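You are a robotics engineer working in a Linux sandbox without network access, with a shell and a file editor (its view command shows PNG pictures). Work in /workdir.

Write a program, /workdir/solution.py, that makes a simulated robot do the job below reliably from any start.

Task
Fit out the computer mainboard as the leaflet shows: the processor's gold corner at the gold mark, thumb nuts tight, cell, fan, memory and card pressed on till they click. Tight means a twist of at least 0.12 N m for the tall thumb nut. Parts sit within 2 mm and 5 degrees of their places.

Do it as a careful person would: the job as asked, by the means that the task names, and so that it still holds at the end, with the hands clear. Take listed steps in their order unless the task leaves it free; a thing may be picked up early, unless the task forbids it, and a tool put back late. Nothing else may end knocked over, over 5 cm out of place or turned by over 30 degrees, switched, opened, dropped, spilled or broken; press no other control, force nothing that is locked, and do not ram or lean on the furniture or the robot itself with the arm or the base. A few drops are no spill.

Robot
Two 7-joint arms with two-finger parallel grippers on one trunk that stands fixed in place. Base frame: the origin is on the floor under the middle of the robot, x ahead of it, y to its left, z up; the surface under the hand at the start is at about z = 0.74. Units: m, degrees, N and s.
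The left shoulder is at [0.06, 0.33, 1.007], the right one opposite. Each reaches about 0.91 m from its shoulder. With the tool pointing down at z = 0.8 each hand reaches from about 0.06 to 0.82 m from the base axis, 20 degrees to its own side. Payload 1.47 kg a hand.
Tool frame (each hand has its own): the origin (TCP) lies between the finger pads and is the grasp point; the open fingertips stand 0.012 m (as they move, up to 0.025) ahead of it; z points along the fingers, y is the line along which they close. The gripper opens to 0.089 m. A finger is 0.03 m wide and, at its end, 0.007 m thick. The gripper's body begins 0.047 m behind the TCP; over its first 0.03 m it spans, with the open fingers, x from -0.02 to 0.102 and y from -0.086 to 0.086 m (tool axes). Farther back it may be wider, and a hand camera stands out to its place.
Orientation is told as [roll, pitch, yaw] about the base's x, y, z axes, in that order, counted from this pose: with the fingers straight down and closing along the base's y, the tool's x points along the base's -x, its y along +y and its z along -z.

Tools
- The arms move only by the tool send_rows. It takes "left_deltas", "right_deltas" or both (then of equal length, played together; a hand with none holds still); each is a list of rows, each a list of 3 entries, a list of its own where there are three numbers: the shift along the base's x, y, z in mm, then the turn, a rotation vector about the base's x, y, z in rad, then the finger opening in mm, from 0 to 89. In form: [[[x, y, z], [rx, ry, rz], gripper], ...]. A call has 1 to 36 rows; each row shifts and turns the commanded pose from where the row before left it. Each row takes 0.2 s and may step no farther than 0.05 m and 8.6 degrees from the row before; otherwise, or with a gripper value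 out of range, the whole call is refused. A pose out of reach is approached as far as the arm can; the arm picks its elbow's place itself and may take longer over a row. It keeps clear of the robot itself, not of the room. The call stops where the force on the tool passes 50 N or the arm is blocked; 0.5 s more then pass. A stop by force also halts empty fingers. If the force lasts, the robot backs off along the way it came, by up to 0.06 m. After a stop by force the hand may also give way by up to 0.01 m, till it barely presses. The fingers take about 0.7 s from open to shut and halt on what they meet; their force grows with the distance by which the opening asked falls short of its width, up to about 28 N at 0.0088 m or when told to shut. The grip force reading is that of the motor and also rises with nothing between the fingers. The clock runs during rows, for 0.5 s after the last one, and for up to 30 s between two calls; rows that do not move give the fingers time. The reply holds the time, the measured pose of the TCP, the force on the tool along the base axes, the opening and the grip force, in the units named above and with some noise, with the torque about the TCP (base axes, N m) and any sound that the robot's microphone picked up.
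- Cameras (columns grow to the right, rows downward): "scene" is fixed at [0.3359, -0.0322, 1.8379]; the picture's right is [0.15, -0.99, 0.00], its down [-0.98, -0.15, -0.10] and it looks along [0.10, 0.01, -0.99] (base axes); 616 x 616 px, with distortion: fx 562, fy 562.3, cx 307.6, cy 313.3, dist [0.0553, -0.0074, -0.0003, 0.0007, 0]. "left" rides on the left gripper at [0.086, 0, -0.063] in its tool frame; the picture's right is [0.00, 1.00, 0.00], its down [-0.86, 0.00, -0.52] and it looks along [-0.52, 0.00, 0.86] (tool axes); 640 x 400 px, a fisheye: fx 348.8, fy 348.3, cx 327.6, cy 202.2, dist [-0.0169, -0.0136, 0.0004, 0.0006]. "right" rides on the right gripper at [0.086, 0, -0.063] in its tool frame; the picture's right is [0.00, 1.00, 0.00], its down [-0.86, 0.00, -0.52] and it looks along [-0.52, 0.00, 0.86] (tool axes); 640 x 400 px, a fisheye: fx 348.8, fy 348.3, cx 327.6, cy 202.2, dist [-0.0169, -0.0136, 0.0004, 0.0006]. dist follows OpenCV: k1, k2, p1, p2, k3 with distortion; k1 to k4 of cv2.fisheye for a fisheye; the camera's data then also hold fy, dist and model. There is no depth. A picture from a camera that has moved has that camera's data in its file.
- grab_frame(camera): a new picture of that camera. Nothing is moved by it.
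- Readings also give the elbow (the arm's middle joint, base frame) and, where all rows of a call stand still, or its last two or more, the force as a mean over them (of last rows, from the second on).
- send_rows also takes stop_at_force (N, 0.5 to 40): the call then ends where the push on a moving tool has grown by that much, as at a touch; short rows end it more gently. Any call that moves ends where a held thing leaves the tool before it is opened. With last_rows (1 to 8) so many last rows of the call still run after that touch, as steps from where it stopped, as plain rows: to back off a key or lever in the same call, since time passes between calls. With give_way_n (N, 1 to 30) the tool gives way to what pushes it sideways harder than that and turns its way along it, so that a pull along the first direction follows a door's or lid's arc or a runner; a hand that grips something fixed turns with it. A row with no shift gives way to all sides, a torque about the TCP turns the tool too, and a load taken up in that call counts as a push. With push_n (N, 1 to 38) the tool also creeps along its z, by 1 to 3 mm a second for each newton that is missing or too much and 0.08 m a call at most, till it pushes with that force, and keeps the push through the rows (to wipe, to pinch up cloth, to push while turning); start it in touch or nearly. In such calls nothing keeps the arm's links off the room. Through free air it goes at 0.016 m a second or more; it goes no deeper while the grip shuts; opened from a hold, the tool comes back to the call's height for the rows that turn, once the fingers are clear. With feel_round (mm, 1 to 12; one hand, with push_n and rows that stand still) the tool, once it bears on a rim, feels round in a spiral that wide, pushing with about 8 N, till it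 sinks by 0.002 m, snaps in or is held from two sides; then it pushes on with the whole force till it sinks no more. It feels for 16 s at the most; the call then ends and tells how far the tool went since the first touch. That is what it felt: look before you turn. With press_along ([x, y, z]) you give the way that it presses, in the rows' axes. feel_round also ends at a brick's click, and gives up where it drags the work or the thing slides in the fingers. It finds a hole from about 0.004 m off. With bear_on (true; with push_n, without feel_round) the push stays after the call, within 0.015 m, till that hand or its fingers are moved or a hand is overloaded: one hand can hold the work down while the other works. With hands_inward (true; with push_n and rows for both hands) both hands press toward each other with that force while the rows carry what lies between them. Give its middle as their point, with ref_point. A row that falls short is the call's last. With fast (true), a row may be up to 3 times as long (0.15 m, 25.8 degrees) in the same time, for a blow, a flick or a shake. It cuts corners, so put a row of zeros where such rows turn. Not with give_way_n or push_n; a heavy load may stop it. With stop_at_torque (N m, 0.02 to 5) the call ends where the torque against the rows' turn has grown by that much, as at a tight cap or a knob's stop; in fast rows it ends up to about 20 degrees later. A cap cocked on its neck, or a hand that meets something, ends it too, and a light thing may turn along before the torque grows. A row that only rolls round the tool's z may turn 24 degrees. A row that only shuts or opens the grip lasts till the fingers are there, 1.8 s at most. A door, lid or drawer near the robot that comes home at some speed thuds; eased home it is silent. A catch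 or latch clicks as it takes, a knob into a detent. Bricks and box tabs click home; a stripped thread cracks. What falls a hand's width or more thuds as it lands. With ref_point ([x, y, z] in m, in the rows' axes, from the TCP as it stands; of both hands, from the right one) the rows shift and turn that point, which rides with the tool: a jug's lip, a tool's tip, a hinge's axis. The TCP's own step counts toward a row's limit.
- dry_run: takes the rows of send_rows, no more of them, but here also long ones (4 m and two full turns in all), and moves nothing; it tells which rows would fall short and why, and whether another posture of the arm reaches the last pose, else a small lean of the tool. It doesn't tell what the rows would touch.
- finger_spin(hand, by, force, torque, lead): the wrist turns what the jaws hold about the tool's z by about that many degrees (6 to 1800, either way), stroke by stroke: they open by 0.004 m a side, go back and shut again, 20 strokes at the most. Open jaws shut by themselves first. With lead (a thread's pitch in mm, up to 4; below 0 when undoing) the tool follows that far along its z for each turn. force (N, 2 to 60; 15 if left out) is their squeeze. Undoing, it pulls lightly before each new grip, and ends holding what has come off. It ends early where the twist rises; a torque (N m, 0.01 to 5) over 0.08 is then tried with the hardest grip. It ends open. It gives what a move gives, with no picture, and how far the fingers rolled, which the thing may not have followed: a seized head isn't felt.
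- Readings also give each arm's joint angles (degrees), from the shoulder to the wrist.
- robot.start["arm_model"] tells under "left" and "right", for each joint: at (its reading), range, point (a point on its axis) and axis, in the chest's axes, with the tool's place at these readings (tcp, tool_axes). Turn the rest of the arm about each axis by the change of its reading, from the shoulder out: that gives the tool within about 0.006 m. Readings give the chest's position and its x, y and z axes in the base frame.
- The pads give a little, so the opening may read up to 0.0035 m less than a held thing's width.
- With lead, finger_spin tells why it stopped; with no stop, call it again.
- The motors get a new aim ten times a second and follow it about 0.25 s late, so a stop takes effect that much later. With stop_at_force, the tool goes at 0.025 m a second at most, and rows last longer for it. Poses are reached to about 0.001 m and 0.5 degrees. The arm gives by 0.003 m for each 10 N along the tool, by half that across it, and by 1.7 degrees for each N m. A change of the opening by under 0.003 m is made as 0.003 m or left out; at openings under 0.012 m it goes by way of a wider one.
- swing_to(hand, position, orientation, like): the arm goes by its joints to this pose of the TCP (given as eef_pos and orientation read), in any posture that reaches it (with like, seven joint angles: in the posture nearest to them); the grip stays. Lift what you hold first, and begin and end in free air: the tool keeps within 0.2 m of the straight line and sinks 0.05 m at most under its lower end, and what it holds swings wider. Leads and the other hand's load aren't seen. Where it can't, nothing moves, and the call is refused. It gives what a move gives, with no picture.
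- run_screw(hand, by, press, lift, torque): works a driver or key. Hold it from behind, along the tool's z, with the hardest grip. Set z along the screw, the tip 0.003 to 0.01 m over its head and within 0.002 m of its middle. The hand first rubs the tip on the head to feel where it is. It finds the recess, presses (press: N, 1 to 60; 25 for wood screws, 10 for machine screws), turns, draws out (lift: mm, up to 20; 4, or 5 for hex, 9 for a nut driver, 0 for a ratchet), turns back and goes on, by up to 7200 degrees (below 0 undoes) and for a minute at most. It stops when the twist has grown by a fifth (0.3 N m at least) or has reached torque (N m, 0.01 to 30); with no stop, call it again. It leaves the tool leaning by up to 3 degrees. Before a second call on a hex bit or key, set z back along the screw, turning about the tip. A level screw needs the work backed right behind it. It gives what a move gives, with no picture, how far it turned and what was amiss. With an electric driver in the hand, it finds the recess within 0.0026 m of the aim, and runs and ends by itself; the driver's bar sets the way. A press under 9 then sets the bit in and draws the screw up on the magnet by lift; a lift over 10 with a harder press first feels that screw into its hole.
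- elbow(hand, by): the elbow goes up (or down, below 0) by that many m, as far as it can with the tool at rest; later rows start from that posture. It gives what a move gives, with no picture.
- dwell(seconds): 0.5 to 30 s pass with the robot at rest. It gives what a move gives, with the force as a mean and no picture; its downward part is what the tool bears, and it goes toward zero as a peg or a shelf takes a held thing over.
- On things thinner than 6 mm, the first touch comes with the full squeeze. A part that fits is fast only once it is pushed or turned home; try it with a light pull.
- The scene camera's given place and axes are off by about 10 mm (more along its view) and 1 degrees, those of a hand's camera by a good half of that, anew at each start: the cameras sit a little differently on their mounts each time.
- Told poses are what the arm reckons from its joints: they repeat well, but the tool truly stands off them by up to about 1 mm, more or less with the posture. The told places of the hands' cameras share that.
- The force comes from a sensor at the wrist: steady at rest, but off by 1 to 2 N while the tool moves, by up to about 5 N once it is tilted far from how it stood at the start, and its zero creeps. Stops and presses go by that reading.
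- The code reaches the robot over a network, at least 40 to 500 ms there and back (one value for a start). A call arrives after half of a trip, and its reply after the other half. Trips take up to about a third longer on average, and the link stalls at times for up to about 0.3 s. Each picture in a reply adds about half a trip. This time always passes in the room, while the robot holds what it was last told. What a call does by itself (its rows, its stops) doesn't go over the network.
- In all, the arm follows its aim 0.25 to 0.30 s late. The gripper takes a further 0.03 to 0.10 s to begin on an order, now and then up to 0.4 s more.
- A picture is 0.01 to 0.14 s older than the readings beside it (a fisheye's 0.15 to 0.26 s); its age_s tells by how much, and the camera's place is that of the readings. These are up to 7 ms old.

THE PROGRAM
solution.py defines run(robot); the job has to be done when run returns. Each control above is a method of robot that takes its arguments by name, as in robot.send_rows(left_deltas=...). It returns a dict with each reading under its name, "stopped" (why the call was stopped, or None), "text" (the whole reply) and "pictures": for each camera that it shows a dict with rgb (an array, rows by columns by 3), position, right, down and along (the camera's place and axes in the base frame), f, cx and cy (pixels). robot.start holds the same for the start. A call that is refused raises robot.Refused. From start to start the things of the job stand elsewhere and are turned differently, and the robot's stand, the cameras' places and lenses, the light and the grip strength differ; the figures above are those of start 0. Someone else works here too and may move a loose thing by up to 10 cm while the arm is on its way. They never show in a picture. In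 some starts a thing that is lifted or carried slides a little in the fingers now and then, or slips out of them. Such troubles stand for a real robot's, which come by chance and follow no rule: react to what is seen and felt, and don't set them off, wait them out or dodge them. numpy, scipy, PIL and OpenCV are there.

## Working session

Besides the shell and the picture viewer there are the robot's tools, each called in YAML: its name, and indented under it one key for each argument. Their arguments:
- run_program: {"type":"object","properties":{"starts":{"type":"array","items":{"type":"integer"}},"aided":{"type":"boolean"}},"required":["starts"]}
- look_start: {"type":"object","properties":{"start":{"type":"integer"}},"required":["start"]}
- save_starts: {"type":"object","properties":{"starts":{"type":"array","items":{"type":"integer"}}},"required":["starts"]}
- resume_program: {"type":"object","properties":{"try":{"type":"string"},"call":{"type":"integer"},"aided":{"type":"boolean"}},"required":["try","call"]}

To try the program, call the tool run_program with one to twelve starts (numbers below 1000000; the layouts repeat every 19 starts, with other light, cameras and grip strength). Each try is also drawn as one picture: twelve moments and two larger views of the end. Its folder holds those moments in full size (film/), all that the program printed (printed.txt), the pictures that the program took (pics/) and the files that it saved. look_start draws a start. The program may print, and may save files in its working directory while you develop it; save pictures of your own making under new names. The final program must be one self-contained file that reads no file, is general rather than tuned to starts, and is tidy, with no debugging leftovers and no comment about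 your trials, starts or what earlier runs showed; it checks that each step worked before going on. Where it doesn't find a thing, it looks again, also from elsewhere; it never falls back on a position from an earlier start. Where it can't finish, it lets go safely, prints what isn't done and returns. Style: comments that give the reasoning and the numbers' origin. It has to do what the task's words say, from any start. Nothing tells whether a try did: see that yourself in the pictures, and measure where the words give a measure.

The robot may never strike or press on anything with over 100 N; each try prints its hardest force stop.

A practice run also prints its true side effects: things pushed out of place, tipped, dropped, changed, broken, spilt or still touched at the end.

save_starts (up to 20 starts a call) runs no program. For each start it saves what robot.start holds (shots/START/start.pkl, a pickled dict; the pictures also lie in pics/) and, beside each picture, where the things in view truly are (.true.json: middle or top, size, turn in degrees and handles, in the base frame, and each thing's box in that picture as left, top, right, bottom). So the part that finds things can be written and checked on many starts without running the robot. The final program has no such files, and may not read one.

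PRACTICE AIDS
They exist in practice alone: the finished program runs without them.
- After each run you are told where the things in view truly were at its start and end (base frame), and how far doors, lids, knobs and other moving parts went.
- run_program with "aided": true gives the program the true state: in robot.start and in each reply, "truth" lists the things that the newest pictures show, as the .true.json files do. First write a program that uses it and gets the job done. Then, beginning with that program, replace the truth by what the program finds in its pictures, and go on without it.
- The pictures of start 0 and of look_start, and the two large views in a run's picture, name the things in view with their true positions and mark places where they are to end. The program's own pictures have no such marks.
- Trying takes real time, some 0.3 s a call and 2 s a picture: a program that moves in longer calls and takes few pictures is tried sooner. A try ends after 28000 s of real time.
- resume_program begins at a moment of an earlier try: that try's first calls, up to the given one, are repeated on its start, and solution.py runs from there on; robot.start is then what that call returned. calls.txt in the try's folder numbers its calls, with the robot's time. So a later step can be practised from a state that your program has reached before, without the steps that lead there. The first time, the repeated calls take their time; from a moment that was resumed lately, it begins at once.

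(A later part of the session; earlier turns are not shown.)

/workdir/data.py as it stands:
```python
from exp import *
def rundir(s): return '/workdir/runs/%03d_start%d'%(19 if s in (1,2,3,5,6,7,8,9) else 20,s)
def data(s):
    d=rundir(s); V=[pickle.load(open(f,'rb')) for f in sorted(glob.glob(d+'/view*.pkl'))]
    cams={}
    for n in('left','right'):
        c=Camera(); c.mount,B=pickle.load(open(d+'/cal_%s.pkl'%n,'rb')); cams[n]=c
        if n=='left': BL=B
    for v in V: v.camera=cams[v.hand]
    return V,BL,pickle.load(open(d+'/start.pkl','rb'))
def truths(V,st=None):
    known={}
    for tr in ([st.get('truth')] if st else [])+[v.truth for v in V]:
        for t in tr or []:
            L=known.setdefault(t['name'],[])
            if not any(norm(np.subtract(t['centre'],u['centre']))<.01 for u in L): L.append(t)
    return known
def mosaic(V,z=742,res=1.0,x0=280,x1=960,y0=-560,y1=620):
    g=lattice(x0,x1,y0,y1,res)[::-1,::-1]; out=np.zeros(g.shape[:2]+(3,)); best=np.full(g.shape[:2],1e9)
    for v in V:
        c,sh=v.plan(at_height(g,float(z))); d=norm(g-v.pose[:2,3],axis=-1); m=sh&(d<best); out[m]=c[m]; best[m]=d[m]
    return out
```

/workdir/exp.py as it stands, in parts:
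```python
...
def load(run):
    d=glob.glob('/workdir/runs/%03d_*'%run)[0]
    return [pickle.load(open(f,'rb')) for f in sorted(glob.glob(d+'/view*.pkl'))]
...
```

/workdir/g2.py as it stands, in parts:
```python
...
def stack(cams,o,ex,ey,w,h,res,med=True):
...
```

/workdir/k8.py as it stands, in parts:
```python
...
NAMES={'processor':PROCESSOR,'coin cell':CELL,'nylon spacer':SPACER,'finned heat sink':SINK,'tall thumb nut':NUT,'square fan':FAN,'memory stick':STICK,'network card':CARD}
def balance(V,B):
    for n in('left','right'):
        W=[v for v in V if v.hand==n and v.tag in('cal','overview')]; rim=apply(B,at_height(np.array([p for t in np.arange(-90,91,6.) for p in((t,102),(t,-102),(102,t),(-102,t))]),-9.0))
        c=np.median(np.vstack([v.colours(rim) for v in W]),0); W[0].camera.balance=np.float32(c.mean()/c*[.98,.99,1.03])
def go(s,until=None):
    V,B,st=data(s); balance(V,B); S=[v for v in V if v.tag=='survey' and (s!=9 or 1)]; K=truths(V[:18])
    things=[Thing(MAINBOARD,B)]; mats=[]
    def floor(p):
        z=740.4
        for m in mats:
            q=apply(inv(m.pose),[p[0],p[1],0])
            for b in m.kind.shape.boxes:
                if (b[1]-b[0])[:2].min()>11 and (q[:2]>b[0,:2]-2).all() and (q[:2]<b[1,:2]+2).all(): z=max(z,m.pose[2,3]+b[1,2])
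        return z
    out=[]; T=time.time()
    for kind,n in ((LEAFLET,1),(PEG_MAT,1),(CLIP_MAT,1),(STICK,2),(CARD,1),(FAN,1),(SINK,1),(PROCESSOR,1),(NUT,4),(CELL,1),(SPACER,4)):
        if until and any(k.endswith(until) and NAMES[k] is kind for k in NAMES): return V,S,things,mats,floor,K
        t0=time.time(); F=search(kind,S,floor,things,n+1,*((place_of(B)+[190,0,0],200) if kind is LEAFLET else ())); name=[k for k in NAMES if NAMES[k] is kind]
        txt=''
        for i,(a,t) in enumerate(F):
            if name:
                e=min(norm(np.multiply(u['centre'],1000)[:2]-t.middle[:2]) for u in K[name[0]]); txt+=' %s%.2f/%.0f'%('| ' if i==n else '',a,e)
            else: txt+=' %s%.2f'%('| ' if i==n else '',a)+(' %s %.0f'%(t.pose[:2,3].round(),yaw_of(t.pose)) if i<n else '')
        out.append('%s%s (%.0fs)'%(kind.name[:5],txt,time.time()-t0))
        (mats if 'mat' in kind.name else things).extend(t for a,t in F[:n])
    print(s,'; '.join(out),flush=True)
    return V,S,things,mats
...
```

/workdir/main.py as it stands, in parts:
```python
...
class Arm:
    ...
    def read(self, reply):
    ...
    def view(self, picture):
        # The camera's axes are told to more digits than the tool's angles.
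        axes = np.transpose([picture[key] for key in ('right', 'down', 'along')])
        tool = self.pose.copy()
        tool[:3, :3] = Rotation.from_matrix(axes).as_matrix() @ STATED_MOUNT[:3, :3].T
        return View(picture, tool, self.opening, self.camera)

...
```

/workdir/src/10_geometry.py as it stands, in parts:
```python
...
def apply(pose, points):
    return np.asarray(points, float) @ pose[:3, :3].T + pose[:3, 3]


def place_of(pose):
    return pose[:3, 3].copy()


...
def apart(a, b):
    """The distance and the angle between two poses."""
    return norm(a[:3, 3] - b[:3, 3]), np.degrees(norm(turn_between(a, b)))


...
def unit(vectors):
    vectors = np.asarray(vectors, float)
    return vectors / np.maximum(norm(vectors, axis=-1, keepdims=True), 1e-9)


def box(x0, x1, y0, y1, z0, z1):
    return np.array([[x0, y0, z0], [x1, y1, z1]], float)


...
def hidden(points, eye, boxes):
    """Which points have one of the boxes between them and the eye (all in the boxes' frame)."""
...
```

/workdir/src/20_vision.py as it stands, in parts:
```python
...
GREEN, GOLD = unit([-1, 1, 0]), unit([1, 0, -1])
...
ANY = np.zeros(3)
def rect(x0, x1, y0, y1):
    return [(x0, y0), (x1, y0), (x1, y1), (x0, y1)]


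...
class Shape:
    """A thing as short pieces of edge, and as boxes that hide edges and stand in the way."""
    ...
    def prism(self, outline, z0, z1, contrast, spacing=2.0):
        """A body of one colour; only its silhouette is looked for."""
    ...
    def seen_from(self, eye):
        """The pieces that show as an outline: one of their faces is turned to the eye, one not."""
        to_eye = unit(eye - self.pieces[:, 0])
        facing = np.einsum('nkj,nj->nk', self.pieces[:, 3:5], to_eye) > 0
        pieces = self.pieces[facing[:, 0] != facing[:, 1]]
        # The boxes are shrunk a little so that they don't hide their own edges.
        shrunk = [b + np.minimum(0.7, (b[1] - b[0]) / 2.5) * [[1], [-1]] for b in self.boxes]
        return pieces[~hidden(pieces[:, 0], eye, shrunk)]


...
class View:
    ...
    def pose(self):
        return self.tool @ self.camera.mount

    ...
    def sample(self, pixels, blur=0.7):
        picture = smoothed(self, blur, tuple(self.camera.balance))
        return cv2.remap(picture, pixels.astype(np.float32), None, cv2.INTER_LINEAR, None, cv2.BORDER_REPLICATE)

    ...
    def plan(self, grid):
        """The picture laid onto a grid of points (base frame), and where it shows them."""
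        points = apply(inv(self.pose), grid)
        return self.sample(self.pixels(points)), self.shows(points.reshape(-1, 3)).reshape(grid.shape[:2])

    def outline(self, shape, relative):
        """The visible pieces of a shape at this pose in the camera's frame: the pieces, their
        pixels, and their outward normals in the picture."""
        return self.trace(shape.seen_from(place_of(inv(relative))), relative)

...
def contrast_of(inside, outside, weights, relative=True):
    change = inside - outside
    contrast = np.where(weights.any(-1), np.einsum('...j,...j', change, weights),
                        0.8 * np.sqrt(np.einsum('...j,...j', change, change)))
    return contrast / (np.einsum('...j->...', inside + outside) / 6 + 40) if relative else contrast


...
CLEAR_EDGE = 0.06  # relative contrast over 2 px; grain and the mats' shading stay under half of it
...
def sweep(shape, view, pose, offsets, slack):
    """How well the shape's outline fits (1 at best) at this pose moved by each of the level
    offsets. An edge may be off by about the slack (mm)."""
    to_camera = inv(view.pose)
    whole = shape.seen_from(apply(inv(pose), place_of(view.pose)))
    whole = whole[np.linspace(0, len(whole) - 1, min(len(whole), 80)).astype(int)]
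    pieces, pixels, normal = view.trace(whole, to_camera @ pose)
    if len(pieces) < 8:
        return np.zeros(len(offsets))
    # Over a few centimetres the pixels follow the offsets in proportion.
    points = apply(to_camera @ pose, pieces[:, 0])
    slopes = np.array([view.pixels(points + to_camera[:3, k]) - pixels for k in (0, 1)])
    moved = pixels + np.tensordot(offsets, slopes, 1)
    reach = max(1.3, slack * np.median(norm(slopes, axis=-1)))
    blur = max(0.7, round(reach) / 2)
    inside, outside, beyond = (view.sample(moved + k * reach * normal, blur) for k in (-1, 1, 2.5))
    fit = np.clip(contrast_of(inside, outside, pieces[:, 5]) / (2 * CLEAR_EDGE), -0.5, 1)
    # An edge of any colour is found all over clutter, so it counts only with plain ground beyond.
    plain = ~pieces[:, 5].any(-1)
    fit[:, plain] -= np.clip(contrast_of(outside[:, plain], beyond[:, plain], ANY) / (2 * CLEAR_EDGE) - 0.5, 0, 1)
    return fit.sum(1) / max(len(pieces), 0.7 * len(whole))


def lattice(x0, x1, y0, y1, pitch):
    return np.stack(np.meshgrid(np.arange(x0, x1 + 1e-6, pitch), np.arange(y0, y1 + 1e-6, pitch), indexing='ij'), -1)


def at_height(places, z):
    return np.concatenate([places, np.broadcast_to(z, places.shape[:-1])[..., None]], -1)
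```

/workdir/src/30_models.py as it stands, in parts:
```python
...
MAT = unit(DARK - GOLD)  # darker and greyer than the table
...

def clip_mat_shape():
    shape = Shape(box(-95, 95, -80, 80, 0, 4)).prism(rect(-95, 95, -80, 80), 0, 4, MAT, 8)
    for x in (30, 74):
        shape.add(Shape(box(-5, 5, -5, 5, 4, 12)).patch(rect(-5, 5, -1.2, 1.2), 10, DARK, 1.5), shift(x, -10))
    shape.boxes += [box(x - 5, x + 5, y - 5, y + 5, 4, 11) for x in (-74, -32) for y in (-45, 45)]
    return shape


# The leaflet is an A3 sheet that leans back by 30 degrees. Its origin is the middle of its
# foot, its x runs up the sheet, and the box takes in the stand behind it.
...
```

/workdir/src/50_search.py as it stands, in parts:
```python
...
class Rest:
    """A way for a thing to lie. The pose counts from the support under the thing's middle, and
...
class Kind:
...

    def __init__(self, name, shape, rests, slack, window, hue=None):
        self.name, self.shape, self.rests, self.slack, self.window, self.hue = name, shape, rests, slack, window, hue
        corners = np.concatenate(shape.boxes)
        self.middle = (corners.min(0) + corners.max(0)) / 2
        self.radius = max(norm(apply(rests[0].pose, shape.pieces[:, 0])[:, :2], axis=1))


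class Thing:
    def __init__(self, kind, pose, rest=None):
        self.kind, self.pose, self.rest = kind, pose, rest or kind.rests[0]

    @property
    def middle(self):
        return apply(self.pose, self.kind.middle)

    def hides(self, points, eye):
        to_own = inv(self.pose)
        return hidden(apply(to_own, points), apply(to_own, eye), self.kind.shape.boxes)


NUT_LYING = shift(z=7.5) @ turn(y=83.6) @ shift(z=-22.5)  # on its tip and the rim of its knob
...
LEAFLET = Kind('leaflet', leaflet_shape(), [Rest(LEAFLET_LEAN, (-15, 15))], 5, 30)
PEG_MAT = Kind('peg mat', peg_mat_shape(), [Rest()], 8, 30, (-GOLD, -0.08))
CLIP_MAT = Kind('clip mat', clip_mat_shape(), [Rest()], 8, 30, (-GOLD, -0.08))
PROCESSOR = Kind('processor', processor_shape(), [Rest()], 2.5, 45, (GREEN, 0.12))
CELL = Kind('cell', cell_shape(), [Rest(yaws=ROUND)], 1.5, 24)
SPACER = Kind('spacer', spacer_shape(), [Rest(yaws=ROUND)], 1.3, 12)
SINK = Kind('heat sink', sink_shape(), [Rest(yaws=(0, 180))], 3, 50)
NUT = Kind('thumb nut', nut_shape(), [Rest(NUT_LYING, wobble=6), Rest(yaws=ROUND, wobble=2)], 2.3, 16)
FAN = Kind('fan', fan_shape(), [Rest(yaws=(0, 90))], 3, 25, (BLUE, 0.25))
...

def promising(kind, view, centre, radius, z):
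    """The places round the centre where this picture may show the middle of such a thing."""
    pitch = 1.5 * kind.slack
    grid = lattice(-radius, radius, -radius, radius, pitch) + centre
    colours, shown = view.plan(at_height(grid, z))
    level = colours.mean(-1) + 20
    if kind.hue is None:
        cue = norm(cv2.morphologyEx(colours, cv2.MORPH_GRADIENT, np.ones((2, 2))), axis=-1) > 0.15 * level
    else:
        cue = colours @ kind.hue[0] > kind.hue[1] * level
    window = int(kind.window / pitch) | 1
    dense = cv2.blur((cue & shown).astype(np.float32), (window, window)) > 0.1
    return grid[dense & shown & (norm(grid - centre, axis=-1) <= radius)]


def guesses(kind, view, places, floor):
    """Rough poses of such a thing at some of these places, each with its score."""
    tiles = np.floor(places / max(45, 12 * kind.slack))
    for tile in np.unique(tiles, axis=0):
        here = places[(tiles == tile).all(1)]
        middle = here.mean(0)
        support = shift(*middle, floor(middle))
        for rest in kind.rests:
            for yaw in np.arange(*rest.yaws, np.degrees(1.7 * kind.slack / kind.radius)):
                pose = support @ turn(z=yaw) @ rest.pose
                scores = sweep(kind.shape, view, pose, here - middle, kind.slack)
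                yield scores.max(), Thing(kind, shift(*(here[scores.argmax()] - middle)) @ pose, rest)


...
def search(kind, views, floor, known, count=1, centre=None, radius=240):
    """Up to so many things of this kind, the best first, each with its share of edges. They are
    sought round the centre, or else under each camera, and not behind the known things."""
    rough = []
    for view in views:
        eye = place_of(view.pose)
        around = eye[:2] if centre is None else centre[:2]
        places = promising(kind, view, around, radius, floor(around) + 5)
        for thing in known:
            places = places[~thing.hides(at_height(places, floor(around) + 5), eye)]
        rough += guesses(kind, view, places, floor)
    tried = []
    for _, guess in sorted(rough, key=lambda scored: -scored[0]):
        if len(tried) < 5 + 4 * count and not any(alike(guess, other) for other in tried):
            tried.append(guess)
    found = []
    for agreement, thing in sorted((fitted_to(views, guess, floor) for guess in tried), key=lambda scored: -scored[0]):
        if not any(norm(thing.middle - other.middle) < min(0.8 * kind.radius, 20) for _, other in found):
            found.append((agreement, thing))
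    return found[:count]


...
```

View /workdir/v/a.png

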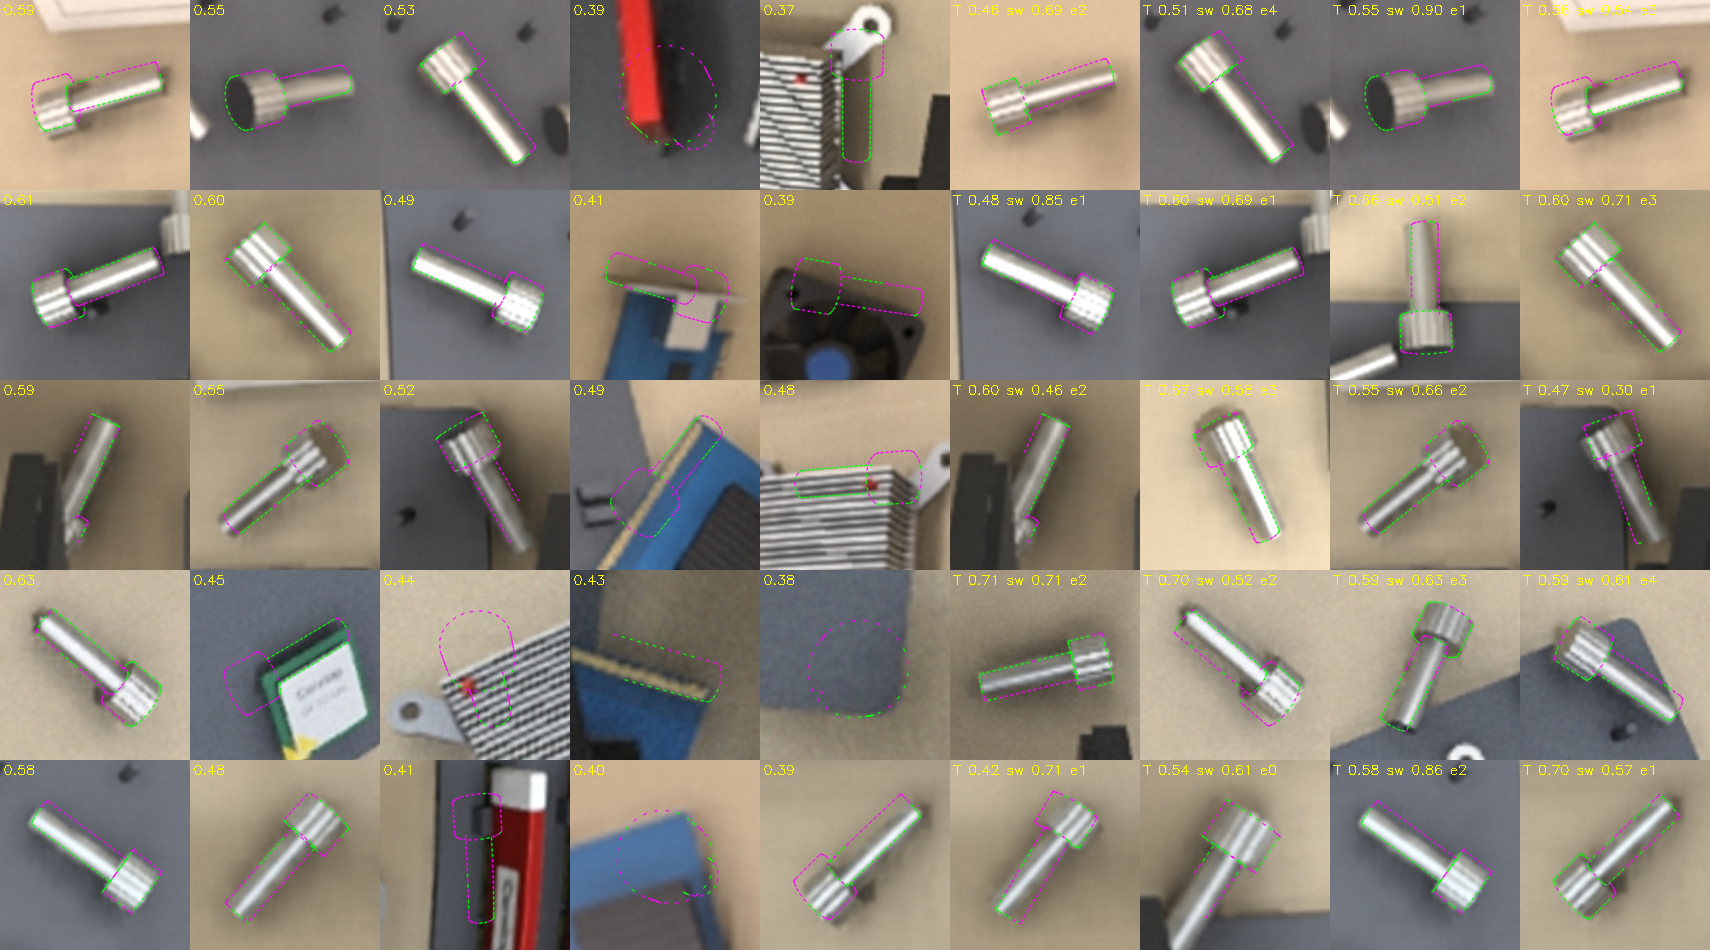

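```bash
cd /workdir; python - <<'E'
s=open('src/20_vision.py').read()
a=s.index("    inside, outside, beyond = "); b=s.index("def lattice")
s=s[:a]+'''    core, inside, outside, beyond = (view.sample(moved + k * reach * normal, blur) for k in (-2, -1, 1, 2.5))
    fit = np.clip(contrast_of(inside, outside, pieces[:, 5]) / (2 * CLEAR_EDGE), -0.5, 1)
    # Bright metal mirrors the ground along its flanks, so its core counts too. And as an edge of
    # any colour is found all over clutter, it needs plain ground beyond it.
    plain = ~pieces[:, 5].any(-1)
    core, clutter = (contrast_of(c[:, plain], outside[:, plain], ANY) / (2 * CLEAR_EDGE) for c in (core, beyond))
    fit[:, plain] = np.clip(core, fit[:, plain], 1) - np.clip(0.7 * clutter - 0.5, 0, 1)
    return fit.sum(1) / max(len(pieces), 0.7 * len(whole))


'''+s[b:]
open('src/20_vision.py','w').write(s)
s=open('src/50_search.py').read()
s=s.replace('''    def hides(self, points, eye):
        to_own = inv(self.pose)
        return hidden(apply(to_own, points), apply(to_own, eye), self.kind.shape.boxes)
''','''    def hides(self, points, eye):
        to_own = inv(self.pose)
        mask = hidden(apply(to_own, points.reshape(-1, 3)), apply(to_own, eye), self.kind.shape.boxes)
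        return mask.reshape(points.shape[:-1])
''')
a=s.index("def promising"); b=s.index("def guesses")
s=s[:a]+'''def promising(kind, view, centre, radius, z, known):
    """The places round the centre where this picture may show the middle of such a thing."""
    pitch = 1.5 * kind.slack
    grid = lattice(-radius, radius, -radius, radius, pitch) + centre
    colours, shown = view.plan(at_height(grid, z))
    level = colours.mean(-1) + 20
    if kind.hue is None:
        cue = norm(cv2.morphologyEx(colours, cv2.MORPH_GRADIENT, np.ones((3, 3))), axis=-1) > 0.2 * level
    else:
        cue = colours @ kind.hue[0] > kind.hue[1] * level
    cue &= cv2.erode(np.uint8(shown), np.ones((3, 3))) > 0
    border = np.ones((int(8 / pitch) | 1,) * 2)
    for thing in known:
        # A known thing explains its own outline. Only on a mat may something else lie within.
        if norm(thing.middle[:2] - centre) < radius + 2 * thing.kind.radius:
            covered = np.uint8(thing.hides(at_height(grid, z), place_of(view.pose)))
            cue &= cv2.morphologyEx(covered, cv2.MORPH_GRADIENT if thing.kind in MATS else cv2.MORPH_DILATE, border) == 0
            shown &= (covered == 0) | (thing.kind in MATS)
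    window = int(kind.window / pitch) | 1
    dense = cv2.blur(np.float32(cue), (window, window)) > kind.density
    return grid[dense & shown & (norm(grid - centre, axis=-1) <= radius)]


'''+s[b:]
s=s.replace('''        eye = place_of(view.pose)
        around = eye[:2] if centre is None else centre[:2]
        places = promising(kind, view, around, radius, floor(around) + 5)
        for thing in known:
            places = places[~thing.hides(at_height(places, floor(around) + 5), eye)]
        rough += guesses(kind, view, places, floor)
''','''        around = view.pose[:2, 3] if centre is None else centre[:2]
        rough += guesses(kind, view, promising(kind, view, around, radius, floor(around) + 5, known), floor)
''')
s=s.replace("PROCESSOR = Kind","MATS = PEG_MAT, CLIP_MAT\nPROCESSOR = Kind")
s=s.replace("window, hue=None):\n        self.name, self.shape, self.rests, self.slack, self.window, self.hue = name, shape, rests, slack, window, hue","window, hue=None, density=0.1):\n        self.name, self.shape, self.rests, self.slack = name, shape, rests, slack\n        self.window, self.hue, self.density = window, hue, density")
s=s.replace("(0, 180))], 3, 50)","(0, 180))], 3, 50, density=0.45)").replace("wobble=2)], 2.3, 16)","wobble=2)], 2.3, 18, density=0.3)").replace("1.3, 12)","1.3, 12, density=0.3)").replace("1.5, 24)","1.5, 24, density=0.2)").replace("8, 30, (-GOLD, -0.08))","8, 60, (-GOLD, -0.08), 0.4)")
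open('src/50_search.py','w').write(s)
s=open('k8.py').read().replace("search(kind,S,floor,things,","search(kind,S,floor,things+mats,"); open('k8.py','w').write(s)
E
export OMP_NUM_THREADS=1 OPENBLAS_NUM_THREADS=1; python k8.py 0 1 4 6 8 10 12 14 16 18 > /tmp/o1 & sleep 1;  python k8.py 2 3 5 7 9 11 13 15 17 >/tmp/o2; wait; sort -n /tmp/o1 /tmp/o2 | sed 's/ ([0-9]s)//g; s/0\./\./g'
```

```text
0 leafl .81 [799.  28.] 0 | .67; peg m .77 [628. 26.] -90 | .59; clip  .76 [ 687. -262.] -83 | .50; memor .61/0 .58/5 | .42/33; card .74/1 | .28/22; fan 1.00/2 | .20/231; heat  .68/1 | .23/163; proce .76/1 | .17/513; thumb .60/1 .55/1 .51/4 .46/0 | .35/569 (11s); cell .46/534 | .45/74; space .89/0 .87/0 .76/0 .36/461 | .35/131
1 leafl .59 [801.  57.] -1 | .55; peg m .71 [628. 21.] -90 | .58; clip  .88 [ 691. -268.] -89 | .35; memor .66/3 .66/1 | .47/32; card .64/1 | .25/20; fan .36/5 | .33/196; heat  .80/0 | .20/256; proce .76/0 | .22/611; thumb .60/1 .49/536 .48/1 .44/6 | .41/524 (10s); cell .45/149 | .40/218; space .90/0 .90/0 .85/1 .72/1 | .42/414
2 leafl .72 [847.  -.] 1 | .52; peg m .44 [679. 261.] -90 | .33; clip  .54 [ 737. -207.] 88 | .38; memor .60/1 .54/1 | .43/33; card .86/1 | .10/28; fan .98/1 | .40/179; heat  .61/1 | .19/280; proce .81/2 | .20/557; thumb .57/484 .48/362 .48/2 .48/380 | .43/2 (11s); cell .44/74 | .39/72; space .91/1 .72/2 .68/1 .63/2 | .55/395
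3 leafl .67 [797.  19.] 0 | .43; peg m .53 [627. 259.] -89 | .39; clip  .76 [ 654. -261.] -80 | .43; memor .59/0 .57/3 | .51/22; card .77/0 | .15/40; fan .67/0 | .37/274; heat  .62/1 | .18/201; proce .18/560 | .15/570; thumb .59/2 .56/2 .54/508 .52/1 | .39/345 (10s); cell .66/250 | .48/698; space .75/1 .73/1 .66/1 .60/1 | .50/172
4 leafl .52 [788. -99.] -1 | .39; peg m .52 [563. 301.] -65 | .20; clip  .63 [ 671. -232.] 85 | .32; memor .61/1 .38/30 | .34/4; card .75/2 | .21/20; fan 1.00/0; heat  .72/1 | .28/140; proce; thumb .71/2 .45/466 .44/522 .42/141 | .41/3 (10s); cell .66/0 | .50/210; space .75/1 .66/1 .60/1 .57/316 | .41/45
5 leafl .65 [796. 114.] 0 | .60; peg m .74 [628. 36.] -90 | .54; clip  .65 [ 658. -136.] -88 | .40; memor .68/1 .43/29 | .41/30; card .66/1 | .19/21; fan .88/1 | .11/291; heat  .76/0 | .23/244; proce .79/1; thumb .56/2 .48/0 .43/1 .41/263 | .39/4 (11s); cell .55/253 | .51/213; space .92/1 .92/0 .91/1 .82/1 | .36/399
6 leafl .63 [796. 115.] 1 | .58; peg m .56 [627. 361.] -89 | .21; clip  .63 [ 646. -154.] -91 | .40; memor .66/0 .53/1 | .48/22; card .61/1 | .17/44; fan .90/1 | .22/121; heat  .62/1 | .21/225; proce .62/1 | .10/560; thumb .63/1 .60/2 .60/1 .35/68 | .34/17 (12s); cell .77/2 | .49/206; space .74/1 .73/1 .72/1 .47/244 | .46/152
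7 leafl .62 [84.  -5.] 2 | .48; peg m .49 [679. 26.] -89 | .16; clip  .63 [ 734. -236.] 91 | .36; memor .65/2 .44/2 | .35/34; card .80/1 | .32/22; fan .90/1 | .27/340; heat  .54/2 | .22/169; proce .65/1 | .16/492; thumb .62/2 .53/468 .37/493 .35/389 | .34/462 (11s); cell .48/185 | .43/456; space .59/3 .55/2 .55/338 .53/207 | .50/1
8 leafl .65 [789.  86.] 1 | .46; peg m .69 [63. 331.] -101 | .37; clip  .53 [ 659. -214.] 97 | .43; memor .64/3 .57/1 | .36/37; card .26/0 | .15/35; fan .76/0 | .25/149; heat  .68/1 | .22/315; proce .76/1 | .20/584; thumb .61/545 .49/2 .48/6 .37/476 | .36/14 (11s); cell .45/97 | .44/526; space .92/0 .90/0 .88/0 .62/389 | .49/261
9 leafl .66 [80. 11.] 2 | .60; peg m .51 [583. 357.] -84 | .17; clip  .56 [607. 357.] -84 | .51; memor .47/17 .45/7 | .38/41; card .50/7 | .17/28; fan .63/6 | .34/208; heat  .50/0 | .24/336; proce .63/1 | .13/570; thumb .47/3 .46/587 .44/558 .38/405 | .37/251 (11s); cell .75/1 | .52/158; space .88/1 .72/1 .46/98 .43/53 | .42/635
10 leafl .64 [844. -13.] -1 | .63; peg m .62 [573. 308.] -85 | .46; clip  .80 [ 733. -18.] -90 | .54; memor .75/1 .64/2 | .45/24; card .81/2 | .18/20; fan .99/1 | .31/270; heat  .71/0 | .22/184; proce .76/1 | .16/556; thumb .60/1 .53/1 .45/535 .44/446 | .43/134 (12s); cell .52/399 | .46/514; space .93/0 .89/1 .87/1 .87/0 | .41/385
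11 leafl .75 [796.  17.] -0 | .56; peg m .63 [628. 26.] -90 | .45; clip  .62 [ 641. -234.] -70 | .41; memor .77/1 .67/1 | .42/35; card .81/0 | .16/21; fan .97/0 | .21/261; heat  .80/1 | .22/207; proce .71/0 | .17/493; thumb .78/0 .71/1 .69/1 .56/1 | .45/413 (13s); cell .96/0 | .49/439; space .92/0 .88/1 .87/0 .50/351 | .49/135
12 leafl .60 [802.  14.] -1 | .50; peg m .70 [614. 289.] -95 | .48; clip  .77 [ 647. -234.] -87 | .44; memor .73/1 .66/2 | .43/25; card .74/1 | .13/29; fan .97/2 | .25/355; heat  .74/0 | .25/165; proce .72/1 | .15/625; thumb .62/1 .47/7 .42/6 .37/417 | .35/371; cell .55/238 | .45/293; space .94/0 .91/0 .90/1 .41/272 | .37/280
13 leafl .91 [795.  -6.] 2 | .66; peg m .63 [553. 256.] -94 | .27; clip  .82 [ 667. -248.] -99 | .49; memor .69/1 .51/2 | .40/31; card .84/2 | .33/20; fan 1.00/1 | .24/270; heat  .81/0 | .24/333; proce .65/0 | .23/574; thumb .63/1 .45/366 .41/475 .40/112 | .39/321; cell .69/1 | .53/304; space .92/1 .81/1 .78/2 .73/1 | .43/123
14 leafl .66 [796. 114.] 0 | .63; peg m .67 [628. 36.] -90 | .20; clip  .69 [ 662. -123.] -82 | .35; memor .73/1 .70/1 | .48/31; card .57/1 | .16/35; fan .91/1 | .32/314; heat  .77/0 | .25/200; proce .83/0 | .18/446; thumb .68/1 .60/1 .56/1 .45/2 | .43/388 (11s); cell .50/484 | .49/493; space .95/0 .95/0 .94/1 .93/1 | .51/359
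15 leafl .43 [799. -55.] -1 | .35; peg m .74 [611. 204.] -91 | .19; clip  .48 [ 68. -354.] -95 | .38; memor .62/1 .58/2 | .52/27; card .65/1 | .20/22; fan .63/1 | .37/374; heat  .82/1 | .17/252; proce .67/1 | .18/604; thumb .53/3 .48/6 .40/630 .38/2 | .36/512; cell .94/0 | .36/308; space .82/1 .78/1 .67/2 .62/1 | .42/455
16 leafl .70 [799.  25.] 1 | .59; peg m .57 [533. 285.] -97 | .35; clip  .81 [ 664. -264.] -85 | .36; memor .58/5 .54/2 | .51/31; card .71/3 | .20/25; fan .94/0 | .30/269; heat  .63/1 | .20/233; proce .56/1 | .17/562; thumb .55/3 .54/2 .39/3 .34/176 | .33/426; cell .65/2 | .48/156; space .65/4 .64/1 .54/1 .39/242 | .39/86
17 leafl .60 [784.  42.] 2 | .50; peg m .37 [628. 309.] -89 | .24; clip  .64 [ 672. -177.] -91 | .34; memor .65/1 .60/2 | .42/30; card .55/1 | .19/48; fan .83/1 | .25/192; heat  .58/1 | .25/245; proce .46/1 | .17/510; thumb .68/5 .47/2 .40/475 .39/492 | .38/349; cell .53/2 | .45/166; space .63/1 .57/2 .57/1 .41/291 | .41/286
18 leafl .81 [784.  6.] -1 | .51; peg m .64 [628. 31.] -90 | .17; clip  .82 [ 683. -18.] -90 | .49; memor .69/1 .68/0 | .37/25; card .74/1 | .22/23; fan 1.00/2 | .28/383; heat  .69/1 | .21/226; proce .76/0 | .18/616; thumb .87/0 .77/1 .59/0 .57/2 | .50/366; cell .45/75 | .41/471; space .96/0 .96/0 .94/0 .92/0 | .41/328
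```

```bash
cd /workdir; cat >> src/10_geometry.py <<'E'
def solids(pose, boxes):
    """Boxes at a pose (or at many) as rows of their middle, their three axes and their half sizes."""
    boxes, pose = np.asarray(boxes, float), np.asarray(pose)[..., None, :, :]
    axes = np.swapaxes(pose[..., :3, :3], -1, -2)
    middle = pose[..., :3, 3] + np.einsum('...k,...kj->...j', boxes.mean(1), axes)
    parts = middle, axes[..., 0, :], axes[..., 1, :], axes[..., 2, :], (boxes[:, 1] - boxes[:, 0]) / 2
    return np.stack(np.broadcast_arrays(*parts), -2)


def gaps(a, b, far=40.0):
    """The room between each solid of a and each of b: the widest gap along any of their 15
    separating axes. It is negative where they overlap, and is not worked out beyond far."""
    shape, a = a.shape[:-2], a.reshape(-1, 5, 3)
    between = b[:, 0] - a[:, None, 0]
    outside = np.abs(np.einsum('abj,bkj->abk', between, b[:, 1:4])) - b[:, 4]
    near = np.nonzero(outside.max(-1) < far + norm(a[:, None, 4], axis=-1))
    a, b = a[near[0]], b[near[1]]
    crossed = np.cross(a[:, 1:4, None], b[:, None, 1:4]).reshape(-1, 9, 3)
    axes = np.concatenate([a[:, 1:4], b[:, 1:4], unit(crossed + 1e-6)], 1)
    widths = sum(np.abs(axes @ (s[:, 1:4] * s[:, 4, :, None]).transpose(0, 2, 1)).sum(-1) for s in (a, b))
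    room = np.full(between.shape[:2], far)
    room[near] = np.minimum((np.abs(np.einsum('nkj,nj->nk', axes, between[near])) - widths).max(1, initial=-np.inf), far)
    return room.reshape(*shape, -1)


E
python - <<'E'
s=open('src/30_models.py').read()
a=s.index("def clip_mat_shape"); b=s.index("# The leaflet is")
s=s[:a]+'''def clip_mat_shape():
    """It looks the same from both ends, so its clips are put at both."""
    clips = [box(x - 5, x + 5, -15, 15, 4, 12) for x in (-74, -31, 31, 74)]
    return Shape(box(-95, 95, -80, 80, 0, 4), *clips).prism(rect(-95, 95, -80, 80), 0, 4, MAT, 8)


'''+s[b:]
open('src/30_models.py','w').write(s)
s=open('src/50_search.py').read()
s=s.replace("clip_mat_shape(), [Rest()]","clip_mat_shape(), [Rest(yaws=(0, 180))]")
s=s.replace('''    def hides(self''','''    @property
    def solids(self):
        return solids(self.pose, self.kind.shape.boxes)

    def overlaps(self, other):
        return gaps(self.solids, other.solids).min() < -2.5

    def hides(self''')
s=s.replace("covered = np.uint8(thing.hides(at_height(grid, z), place_of(view.pose)))","covered = np.uint8(thing.hides(at_height(grid, z - 9), place_of(view.pose)))")
a=s.index("    tried = []\n")
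s=s[:a]+'''    # Each place gets a few tries, so that one patch of clutter can't use them all up.
    tried = []
    for _, guess in sorted(rough, key=lambda scored: -scored[0])[:400]:
        rivals = [other for other in tried if norm(guess.middle - other.middle) < 0.7 * kind.radius + 6]
        if len(tried) < 8 + 6 * count and len(rivals) < 4 and not any(alike(guess, other) for other in rivals):
            tried.append(guess)
    found, taken = [], [thing for thing in known if thing.kind not in MATS or kind in MATS]
    for agreement, thing in sorted((fitted_to(views, guess, floor) for guess in tried), key=lambda scored: -scored[0]):
        if len(found) < count and not any(thing.overlaps(other) for other in taken):
            found.append((agreement, thing))
            taken.append(thing)
    return found


def alike(a, b):
    return a.rest is b.rest and norm(a.middle - b.middle) < 3 * a.kind.slack and apart(a.pose, b.pose)[1] < 20
'''
open('src/50_search.py','w').write(s)
E
cat > all.sh <<'E'
export OMP_NUM_THREADS=1 OPENBLAS_NUM_THREADS=1; python k8.py 0 1 4 6 8 10 12 14 16 18 > /tmp/o1 & sleep 1;  python k8.py 2 3 5 7 9 11 13 15 17 >/tmp/o2; wait; sort -n /tmp/o1 /tmp/o2 | sed 's/ ([0-9]s)//g; s/ 0\./ \./g; s/\[[^]]*\] [-0-9]* //g'
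E
time bash all.sh
```

```text
0 leafl .81 [799.  28.] 0; peg m .77 | .19; clip  .72 [ 687. -263.] 97; memor .61/0 .57/1; card .74/1 | .12/256; fan 1.00/2; heat  .68/1; proce .76/1 | .17/28; thumb .60/1 .57/0 .55/1 .51/4 | .33/457; cell .45/72 | .44/441; space .89/0 .76/0 .49/459 .40/424 | .31/248
1 leafl .59 [801.  57.] -1; peg m .71 | .22; clip  .94 [ 691. -268.] 91; memor .66/3 .66/1 | .10/27; card .64/1 | .08/178; fan .94/1; heat  .80/0 | .12/509; proce .76/0 | .16/26; thumb .60/1 .49/3 .44/6 .39/160 | .31/27; cell .49/75 | .45/149; space .90/0 .90/0 .85/1 .72/1 | .42/412
2 leafl .72 [847.  -0.] 1; peg m .44 | .15; clip  .56 [ 737. -207.] 88; memor .60/1 .53/1 | .17/62; card .86/1 | .11/148; fan .98/1; heat  .61/1; proce .81/2 | .20/30; thumb .48/2 .44/361 .43/2 .38/157 | .37/30; cell .44/74 | .44/363; space .91/1 .72/2 .68/1 .63/2 | .56/395
3 leafl .67 [797.  19.] 0; peg m .53 | .13; clip  .68 [ 654. -261.] 100; memor .59/0 .57/3; card .77/0 | .09/276; fan .67/0; heat  .62/1 | .03/564; proce .56/1 | .15/27; thumb .59/2 .56/2 .52/1 .30/279 | .30/15; cell .66/250 | .42/437; space .75/1 .73/1 .66/1 .49/479 | .46/438
4 leafl .52 [788. -99.] -1; peg m .52 | .24; clip  .59 [ 671. -233.] 85; memor .61/1 .28/36 | .13/29; card .75/2 | .13/276; fan 1.00/0; heat  .72/1; proce .52/1 | .11/31; thumb .71/2 .63/2 .45/140 .41/3 | .36/457; cell .66/0 | .53/197; space .76/1 .66/1 .66/0 .60/1 | .55/316
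5 leafl .65 [796. 114.] 0; peg m .74 | .16; clip  .66 | .03; memor .68/1 .41/30 | .15/68; card .66/1 | .07/234; fan .88/1; heat  .76/0 | .12/349; proce .79/1 | .10/39; thumb .56/2 .48/0 .43/1 .39/4 | .35/412; cell .57/490 | .45/505; space .92/1 .92/0 .91/1 .82/1 | .49/477
6 leafl .63 [796. 115.] 1; peg m .56 | .18; clip  .59 | .00; memor .66/0 .53/1 | .18/37; card .61/1 | .17/44; fan .90/1; heat  .62/1 | .15/484; proce .62/1 | .12/27; thumb .63/1 .60/2 .60/1 .50/522 | .35/68; cell .77/2 | .49/206; space .74/1 .74/2 .73/1 .72/1 | .46/152
7 leafl .62 [840.  -5.] 2; peg m .49 | .16; clip  .68 | .09; memor .65/2 .44/2 | .11/47; card .80/1 | .12/56; fan .90/1; heat  .54/2 | .14/445; proce .65/1 | .20/28; thumb .62/2 .49/1 .37/224 .35/488 | .34/419; cell .49/608 | .49/448; space .59/3 .55/2 .54/338 .53/207 | .50/1
8 leafl .65 [789.  86.] 1; peg m .69 | .20; clip  .55 | .01; memor .64/3 .57/1 | .16/19; card .26/0 | .09/173; fan .76/0; heat  .73/2 | .13/464; proce .76/1 | .14/23; thumb .50/3 .49/2 .48/6 .35/529 | .28/577; cell .45/494 | .38/274; space .92/0 .90/0 .88/0 .61/389 | .47/246
9 leafl .66 [800. 110.] 2; peg m .51 | .15; clip  .52 | .24; memor .59/5 .34/36 | .34/4; card .70/7 | .17/32; fan .63/6; heat  .51/1 | .09/315; proce .63/1 | .12/29; thumb .56/2 .49/2 .34/149 .30/664 | .23/44; cell .50/188 | .49/455; space .88/1 .72/1 .46/98 .41/80 | .41/210
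10 leafl .63 [845.  96.] -1; peg m .62 | .23; clip  .82 [ 733. -180.] 90; memor .75/1 .36/33 | .17/41; card .81/2 | .11/289; fan .99/1; heat  .71/0 | .13/387; proce .76/1 | .13/28; thumb .60/1 .59/1 .53/1 .51/448 | .41/3; cell .50/514 | .41/200; space .93/0 .89/1 .87/1 .87/0 | .52/458
11 leafl .75 [796.  17.] -0; peg m .63 | .15; clip  .64 [ 641. -234.] 110; memor .77/1 .67/1 | .14/33; card .81/0 | .08/236; fan .97/0; heat  .80/1; proce .71/0 | .15/28; thumb .78/0 .71/1 .69/1 .56/1 | .37/49 (10s); cell .49/439 | .49/409; space .92/0 .88/1 .87/0 .53/148 | .51/351
12 leafl .60 [802.  14.] -1; peg m .70 | .17; clip  .78 [ 647. -234.] 93; memor .73/1 .66/2 | .12/62; card .74/1 | .14/320; fan .97/2; heat  .74/0 | .06/428; proce .72/1 | .12/30; thumb .62/1 .58/2 .47/7 .42/416 | .42/6; cell .46/184 | .43/32; space .94/0 .91/0 .90/1 .56/482 | .42/443
13 leafl .91 [795.  -6.] 2; peg m .63 | .19; clip  .82 [ 667. -248.] 81; memor .69/1 .51/2 | .13/53; card .84/2 | .13/283; fan 1.00/1; heat  .81/0 | .10/425; proce .65/0 | .17/28; thumb .65/2 .63/1 .48/207 .36/306 | .32/117; cell .45/485 | .44/341; space .81/1 .78/2 .73/1 .57/373 | .40/431
14 leafl .66 [796. 114.] 0; peg m .67 | .21; clip  .71 [ 662. -123.] 98; memor .73/1 .70/1 | .17/54; card .57/1; fan .91/1; heat  .77/0 | .10/406; proce .83/0 | .14/24; thumb .68/1 .60/1 .56/1 .45/2 | .41/417 (10s); cell .54/495 | .52/441; space .95/0 .95/0 .94/1 .93/1 | .43/449
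15 leafl .43 [799. -55.] -1; peg m .74 | .19; clip  .52 [ 680. -354.] 85; memor .58/2 .55/26; card .65/1 | .12/55; fan .63/1; heat  .82/1 | .13/389; proce .67/1; thumb .61/2 .53/3 .48/6 .41/4 | .36/171; cell .94/0 | .54/3; space .82/1 .78/1 .67/2 .62/1 | .38/327
16 leafl .70 [799.  25.] 1; peg m .57 | .21; clip  .85 | .06; memor .57/5 .54/2 | .18/33; card .71/3 | .14/274; fan .94/0; heat  .63/1 | .13/439; proce .56/1 | .12/29; thumb .64/2 .55/3 .43/385 .39/3 | .36/436; cell .65/2 | .65/1; space .69/2 .65/4 .65/298 .54/1 | .39/86
17 leafl .60 [784.  42.] 2; peg m .37 | .14; clip  .65 [ 672. -177.] 89; memor .65/1 .60/2 | .20/24; card .55/1 | .08/209; fan .83/1; heat  .58/1 | .14/506; proce .46/1 | .11/29; thumb .68/5 .47/2 .35/8 .34/489 | .34/11; cell .53/2 | .45/172; space .63/1 .58/2 .57/1 .54/486 | .41/291
18 leafl .81 [784.  60.] -1; peg m .64 [628. 310.] -90; clip  .85 [ 683. -180.] 90; memor .69/1 .39/31 | .19/40; card .74/1 | .11/66; fan 1.00/2; heat  .69/1 | .14/545; proce .76/0 | .12/23; thumb .87/0 .77/1 .59/0 .57/2 | .36/488; cell .52/472 | .45/75; space .96/0 .96/0 .94/0 .92/0 | .48/459
real	4m45.185s
user	9m1.055s
sys	0m3.004s
```

```bash
cd /workdir; python - <<'E'
s=open('src/20_vision.py').read()
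s=s.replace("np.clip(core, fit[:, plain], 1) - np.clip(0.7 * clutter - 0.5, 0, 1)","np.clip(np.maximum(core, fit[:, plain]) - clutter + 0.2, 0, 1)")
s=s.replace("    fit = np.clip(contrast_of(inside, outside, pieces[:, 5]) / (2 * CLEAR_EDGE), -0.5, 1)\n","    fit = contrast_of(inside, outside, pieces[:, 5]) / (2 * CLEAR_EDGE)\n")
s=s.replace("return fit.sum(1) / max(len(pieces), 0.7","return np.clip(fit, -0.5, 1).sum(1) / max(len(pieces), 0.7")
open('src/20_vision.py','w').write(s)
s=open('src/50_search.py').read()
s=s.replace("np.floor(places / max(45, 12 * kind.slack))","np.floor(places / np.clip(1.8 * kind.radius, 15, 100))")
a=s.index("    # Each place gets a few tries"); b=s.index("def alike")
s=s[:a]+'''    rough = [guess for _, guess in sorted(rough, key=lambda scored: -scored[0])[:100 + 150 * count]]
    found, tried, fits = [], [], []
    taken = [thing for thing in known if thing.kind not in MATS or kind in MATS]
    for _ in range(count):
        for guess in itertools.islice((guess for guess in rough if not any(alike(guess, other) for other in tried)
                                       and not guess.overlaps(taken)), 10):
            tried.append(guess)
            fits.append(fitted_to(views, guess, floor))
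        fits = [(agreement, thing) for agreement, thing in fits if not thing.overlaps(taken)]
        if fits:
            found.append(max(fits, key=lambda fit: fit[0]))
            taken.append(found[-1][1])
    return sorted(found, key=lambda fit: -fit[0])


'''+s[b:]
s=s.replace('''    def overlaps(self, other):
        return gaps(self.solids, other.solids).min() < -2.5
''','''    def overlaps(self, others):
        return bool(others) and gaps(self.solids, np.concatenate([other.solids for other in others]), 0).min() < -2.5
''')
open('src/50_search.py','w').write(s)
s=open('k8.py').read()
s=s.replace("        t0=time.time(); F=search","""        if kind is NUT and not QUICK: pickle.dump([(t.kind.name,t.pose) for t in things+mats],open('/tmp/known%d.pkl'%s,'wb'))
        if QUICK and kind not in (NUT,CELL,SPACER):
            if kind is LEAFLET:
                KS={k.name:k for k in vars(main).values() if isinstance(k,Kind)}; A=[Thing(KS[n],p) for n,p in pickle.load(open('/tmp/known%d.pkl'%s,'rb'))]
                things[:]=[t for t in A if t.kind not in MATS]; mats[:]=[t for t in A if t.kind in MATS]
            continue
        t0=time.time(); F=search""").replace("def balance","QUICK=os.environ.get('Q')\ndef balance")
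open('k8.py','w').write(s)
E
time bash all.sh
```

```text
0 leafl .81 [799.  28.] 0; peg m .77 | .15; clip  .75 | .00; memor .61/0 .58/5 | .14/40; card .74/1 | .12/256; fan 1.00/2; heat  .68/1 | .11/360; proce .76/1; thumb .62/1 .55/1 .53/3 .50/1 | .45/455; cell .45/74 | .45/75; space .89/0 .87/0 .76/0 .49/460 | .43/348
1 leafl .59 [801.  57.] -1; peg m .72 | .24; clip  .95 [ 691. -268.] 91; memor .69/3 .65/1 | .11/40; card .64/1 | .15/29; fan .94/1; heat  .80/0 | .13/492; proce .76/0 | .41/7; thumb .68/0 .61/1 .60/1 .56/322 | .48/1; cell 1.00/0 | .51/213; space .90/0 .90/0 .85/1 .72/1 | .42/414
2 leafl .72 [847.  -0.] 1; peg m .44 | .18; clip  .43 [ 737. -208.] 89; memor .60/1 .54/1 | .18/17; card .86/1 | .11/149; fan .98/1; heat  .61/1 | .12/336; proce .81/2; thumb .56/2 .55/3 .52/2 .48/2 | .44/361 (10s); cell .67/1 | .55/481; space .91/1 .72/2 .68/1 .63/2 | .56/395
3 leafl .67 [797.  19.] 0; peg m .53 | .19; clip  .68 [ 654. -261.] 100; memor .59/0 .57/3 | .08/64; card .77/0 | .16/40; fan .71/3; heat  .62/1 | .13/374; proce .56/1 | .44/1; thumb .59/2 .59/1 .59/1 .55/1 | .51/375 (10s); cell .71/0 | .66/250; space .75/1 .73/1 .66/1 .60/1 | .50/172
4 leafl .52 | .26; peg m .52 | .24; clip  .64 | .03; memor .46/14 .39/1 | .19/20; card .76/2 | .12/63; fan 1.00/0; heat  .72/1 | .16/508; proce .52/1 | .40/2; thumb .70/2 .63/2 .53/3 .52/1 | .50/421; cell .66/0 | .47/191; space .76/1 .66/1 .66/0 .60/1 | .56/316
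5 leafl .65 [796. 114.] 0; peg m .74 | .17; clip  .66 | .04; memor .68/1 .41/29 | .25/26; card .66/1 | .11/27; fan .88/1; heat  .76/0 | .12/349; proce .79/1 | .10/39; thumb .70/0 .62/557 .58/1 .53/0 | .48/0 (10s); cell .99/1 | .57/490; space .92/1 .92/0 .91/1 .82/1 | .49/477
6 leafl .65 [796. 115.] 1; peg m .56 | .23; clip  .59 | .03; memor .66/0 .53/1 | .26/34; card .61/1 | .17/44; fan .90/1; heat  .62/1 | .14/478; proce .62/1 | .12/27; thumb .67/1 .63/1 .61/1 .53/3 | .48/439; cell .78/2 | .53/201; space .74/1 .74/2 .73/1 .72/1 | .51/198
7 leafl .62 [840.  -5.] 2; peg m .49 | .23; clip  .68 | .11; memor .65/2 .43/2 | .18/17; card .80/1 | .11/22; fan .90/1; heat  .54/2 | .13/444; proce .66/1; thumb .62/2 .56/1 .53/2 .52/2 | .42/369; cell .68/0 | .52/537; space .71/1 .59/3 .55/2 .54/338 | .50/1
8 leafl .64 [789.  89.] 1; peg m .69 | .18; clip  .62 | .01; memor .64/3 .31/13 | .17/56; card .25/1 | .12/32; fan .76/0; heat  .73/2 | .14/543; proce .76/1; thumb .59/1 .50/381 .50/3 .49/2 | .37/536; cell .90/0 | .42/564; space .92/0 .90/0 .89/0 .88/0 | .61/389
9 leafl .66 | .07; peg m .51 | .15; clip  .52 | .30; memor .44/14 .39/31 | .35/5; card .70/7 | .13/56; fan .63/6; heat  .50/0 | .13/292; proce .63/1 | .11/8; thumb .72/1 .63/1 .62/2 .56/1 | .55/441; cell .76/1 | .49/234; space .88/1 .73/0 .72/1 .63/1 | .42/618
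10 leafl .64 [844. -13.] -1; peg m .62 | .23; clip  .82 | .07; memor .75/1 .47/12 | .23/20; card .81/2 | .11/259; fan .99/1 | .20/704; heat  .71/0 | .19/549; proce .76/1 | .32/5; thumb .71/1 .59/1 .53/1 .51/381 | .43/134 (10s); cell .97/1 | .52/399; space .93/0 .89/1 .88/1 .87/0 | .52/458
11 leafl .75 [796.  17.] -0; peg m .63 | .20; clip  .85 [ 637. -225.] 110; memor .77/1 .67/1 | .16/14; card .81/0 | .12/36; fan .97/0; heat  .80/1 | .14/288; proce .71/0; thumb .78/0 .71/1 .69/1 .66/1 | .49/354 (11s); cell .96/0 | .51/410; space .92/0 .88/1 .87/0 .83/1 | .53/148
12 leafl .60 [802.  14.] -1; peg m .70 | .19; clip  .78 [ 647. -234.] 93; memor .73/1 .65/2 | .13/47; card .74/1 | .14/320; fan .97/2; heat  .74/0 | .13/448; proce .72/1 | .12/30; thumb .63/1 .63/2 .59/2 .50/1 | .43/261 (10s); cell .95/0 | .48/179; space .94/0 .91/0 .90/1 .88/1 | .42/443
13 leafl .91 [795.  -6.] 2; peg m .63 | .29; clip  .81 [ 667. -248.] 81; memor .69/1 .52/2 | .11/20; card .84/2 | .13/283; fan 1.00/1; heat  .81/0 | .14/387; proce .65/0 | .13/11; thumb .65/2 .63/1 .59/2 .58/1 | .48/207; cell .68/1 | .61/5; space .92/1 .81/1 .78/2 .73/1 | .57/373
14 leafl .65 [796. 114.] 0; peg m .67 | .21; clip  .71 [ 662. -123.] 98; memor .73/1 .55/13 | .21/21; card .57/1; fan .91/1; heat  .77/0 | .11/509; proce .83/0 | .12/23; thumb .75/0 .70/1 .60/1 .57/431 | .56/1 (11s); cell .98/0 | .57/495; space .95/0 .95/0 .94/1 .93/1 | .45/370
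15 leafl .43 [799. -55.] -1; peg m .74 | .19; clip  .52 [ 680. -354.] 85; memor .57/1 .53/13; card .65/1 | .08/374; fan .63/1; heat  .82/1 | .11/393; proce .67/1 | .11/24; thumb .61/2 .56/1 .54/4 .50/1 | .40/442; cell .94/0 | .54/656; space .82/1 .78/1 .68/2 .62/1 | .42/377
16 leafl .70 [799.  25.] 1; peg m .57 | .23; clip  .85 | .08; memor .57/5 .54/2 | .14/24; card .71/3 | .06/283; fan .94/0; heat  .63/1 | .12/432; proce .56/1; thumb .56/2 .56/1 .55/3 .45/7 | .34/176; cell .65/1 | .43/240; space .86/1 .71/1 .65/4 .65/298 | .53/1
17 leafl .60 | .12; peg m .37 | .17; clip  .64 [ 672. -177.] 89; memor .65/1 .59/2 | .22/21; card .55/1 | .22/61; fan .83/1; heat  .57/1 | .13/504; proce .46/1; thumb .68/5 .55/3 .50/2 .42/366 | .42/489; cell .53/2 | .47/463; space .63/1 .58/2 .57/1 .54/486 | .49/1
18 leafl .80 | .16; peg m .64 | .20; clip  .85 [ 683. -180.] 90; memor .69/1 .68/0 | .21/23; card .74/1 | .11/61; fan 1.00/2; heat  .69/1 | .15/519; proce .76/0 | .10/30; thumb .87/0 .77/1 .60/0 .57/2 | .49/424; cell 1.00/0 | .52/472; space .96/0 .96/0 .94/0 .92/0 | .48/459
real	4m44.412s
user	8m57.290s
sys	0m3.108s
```

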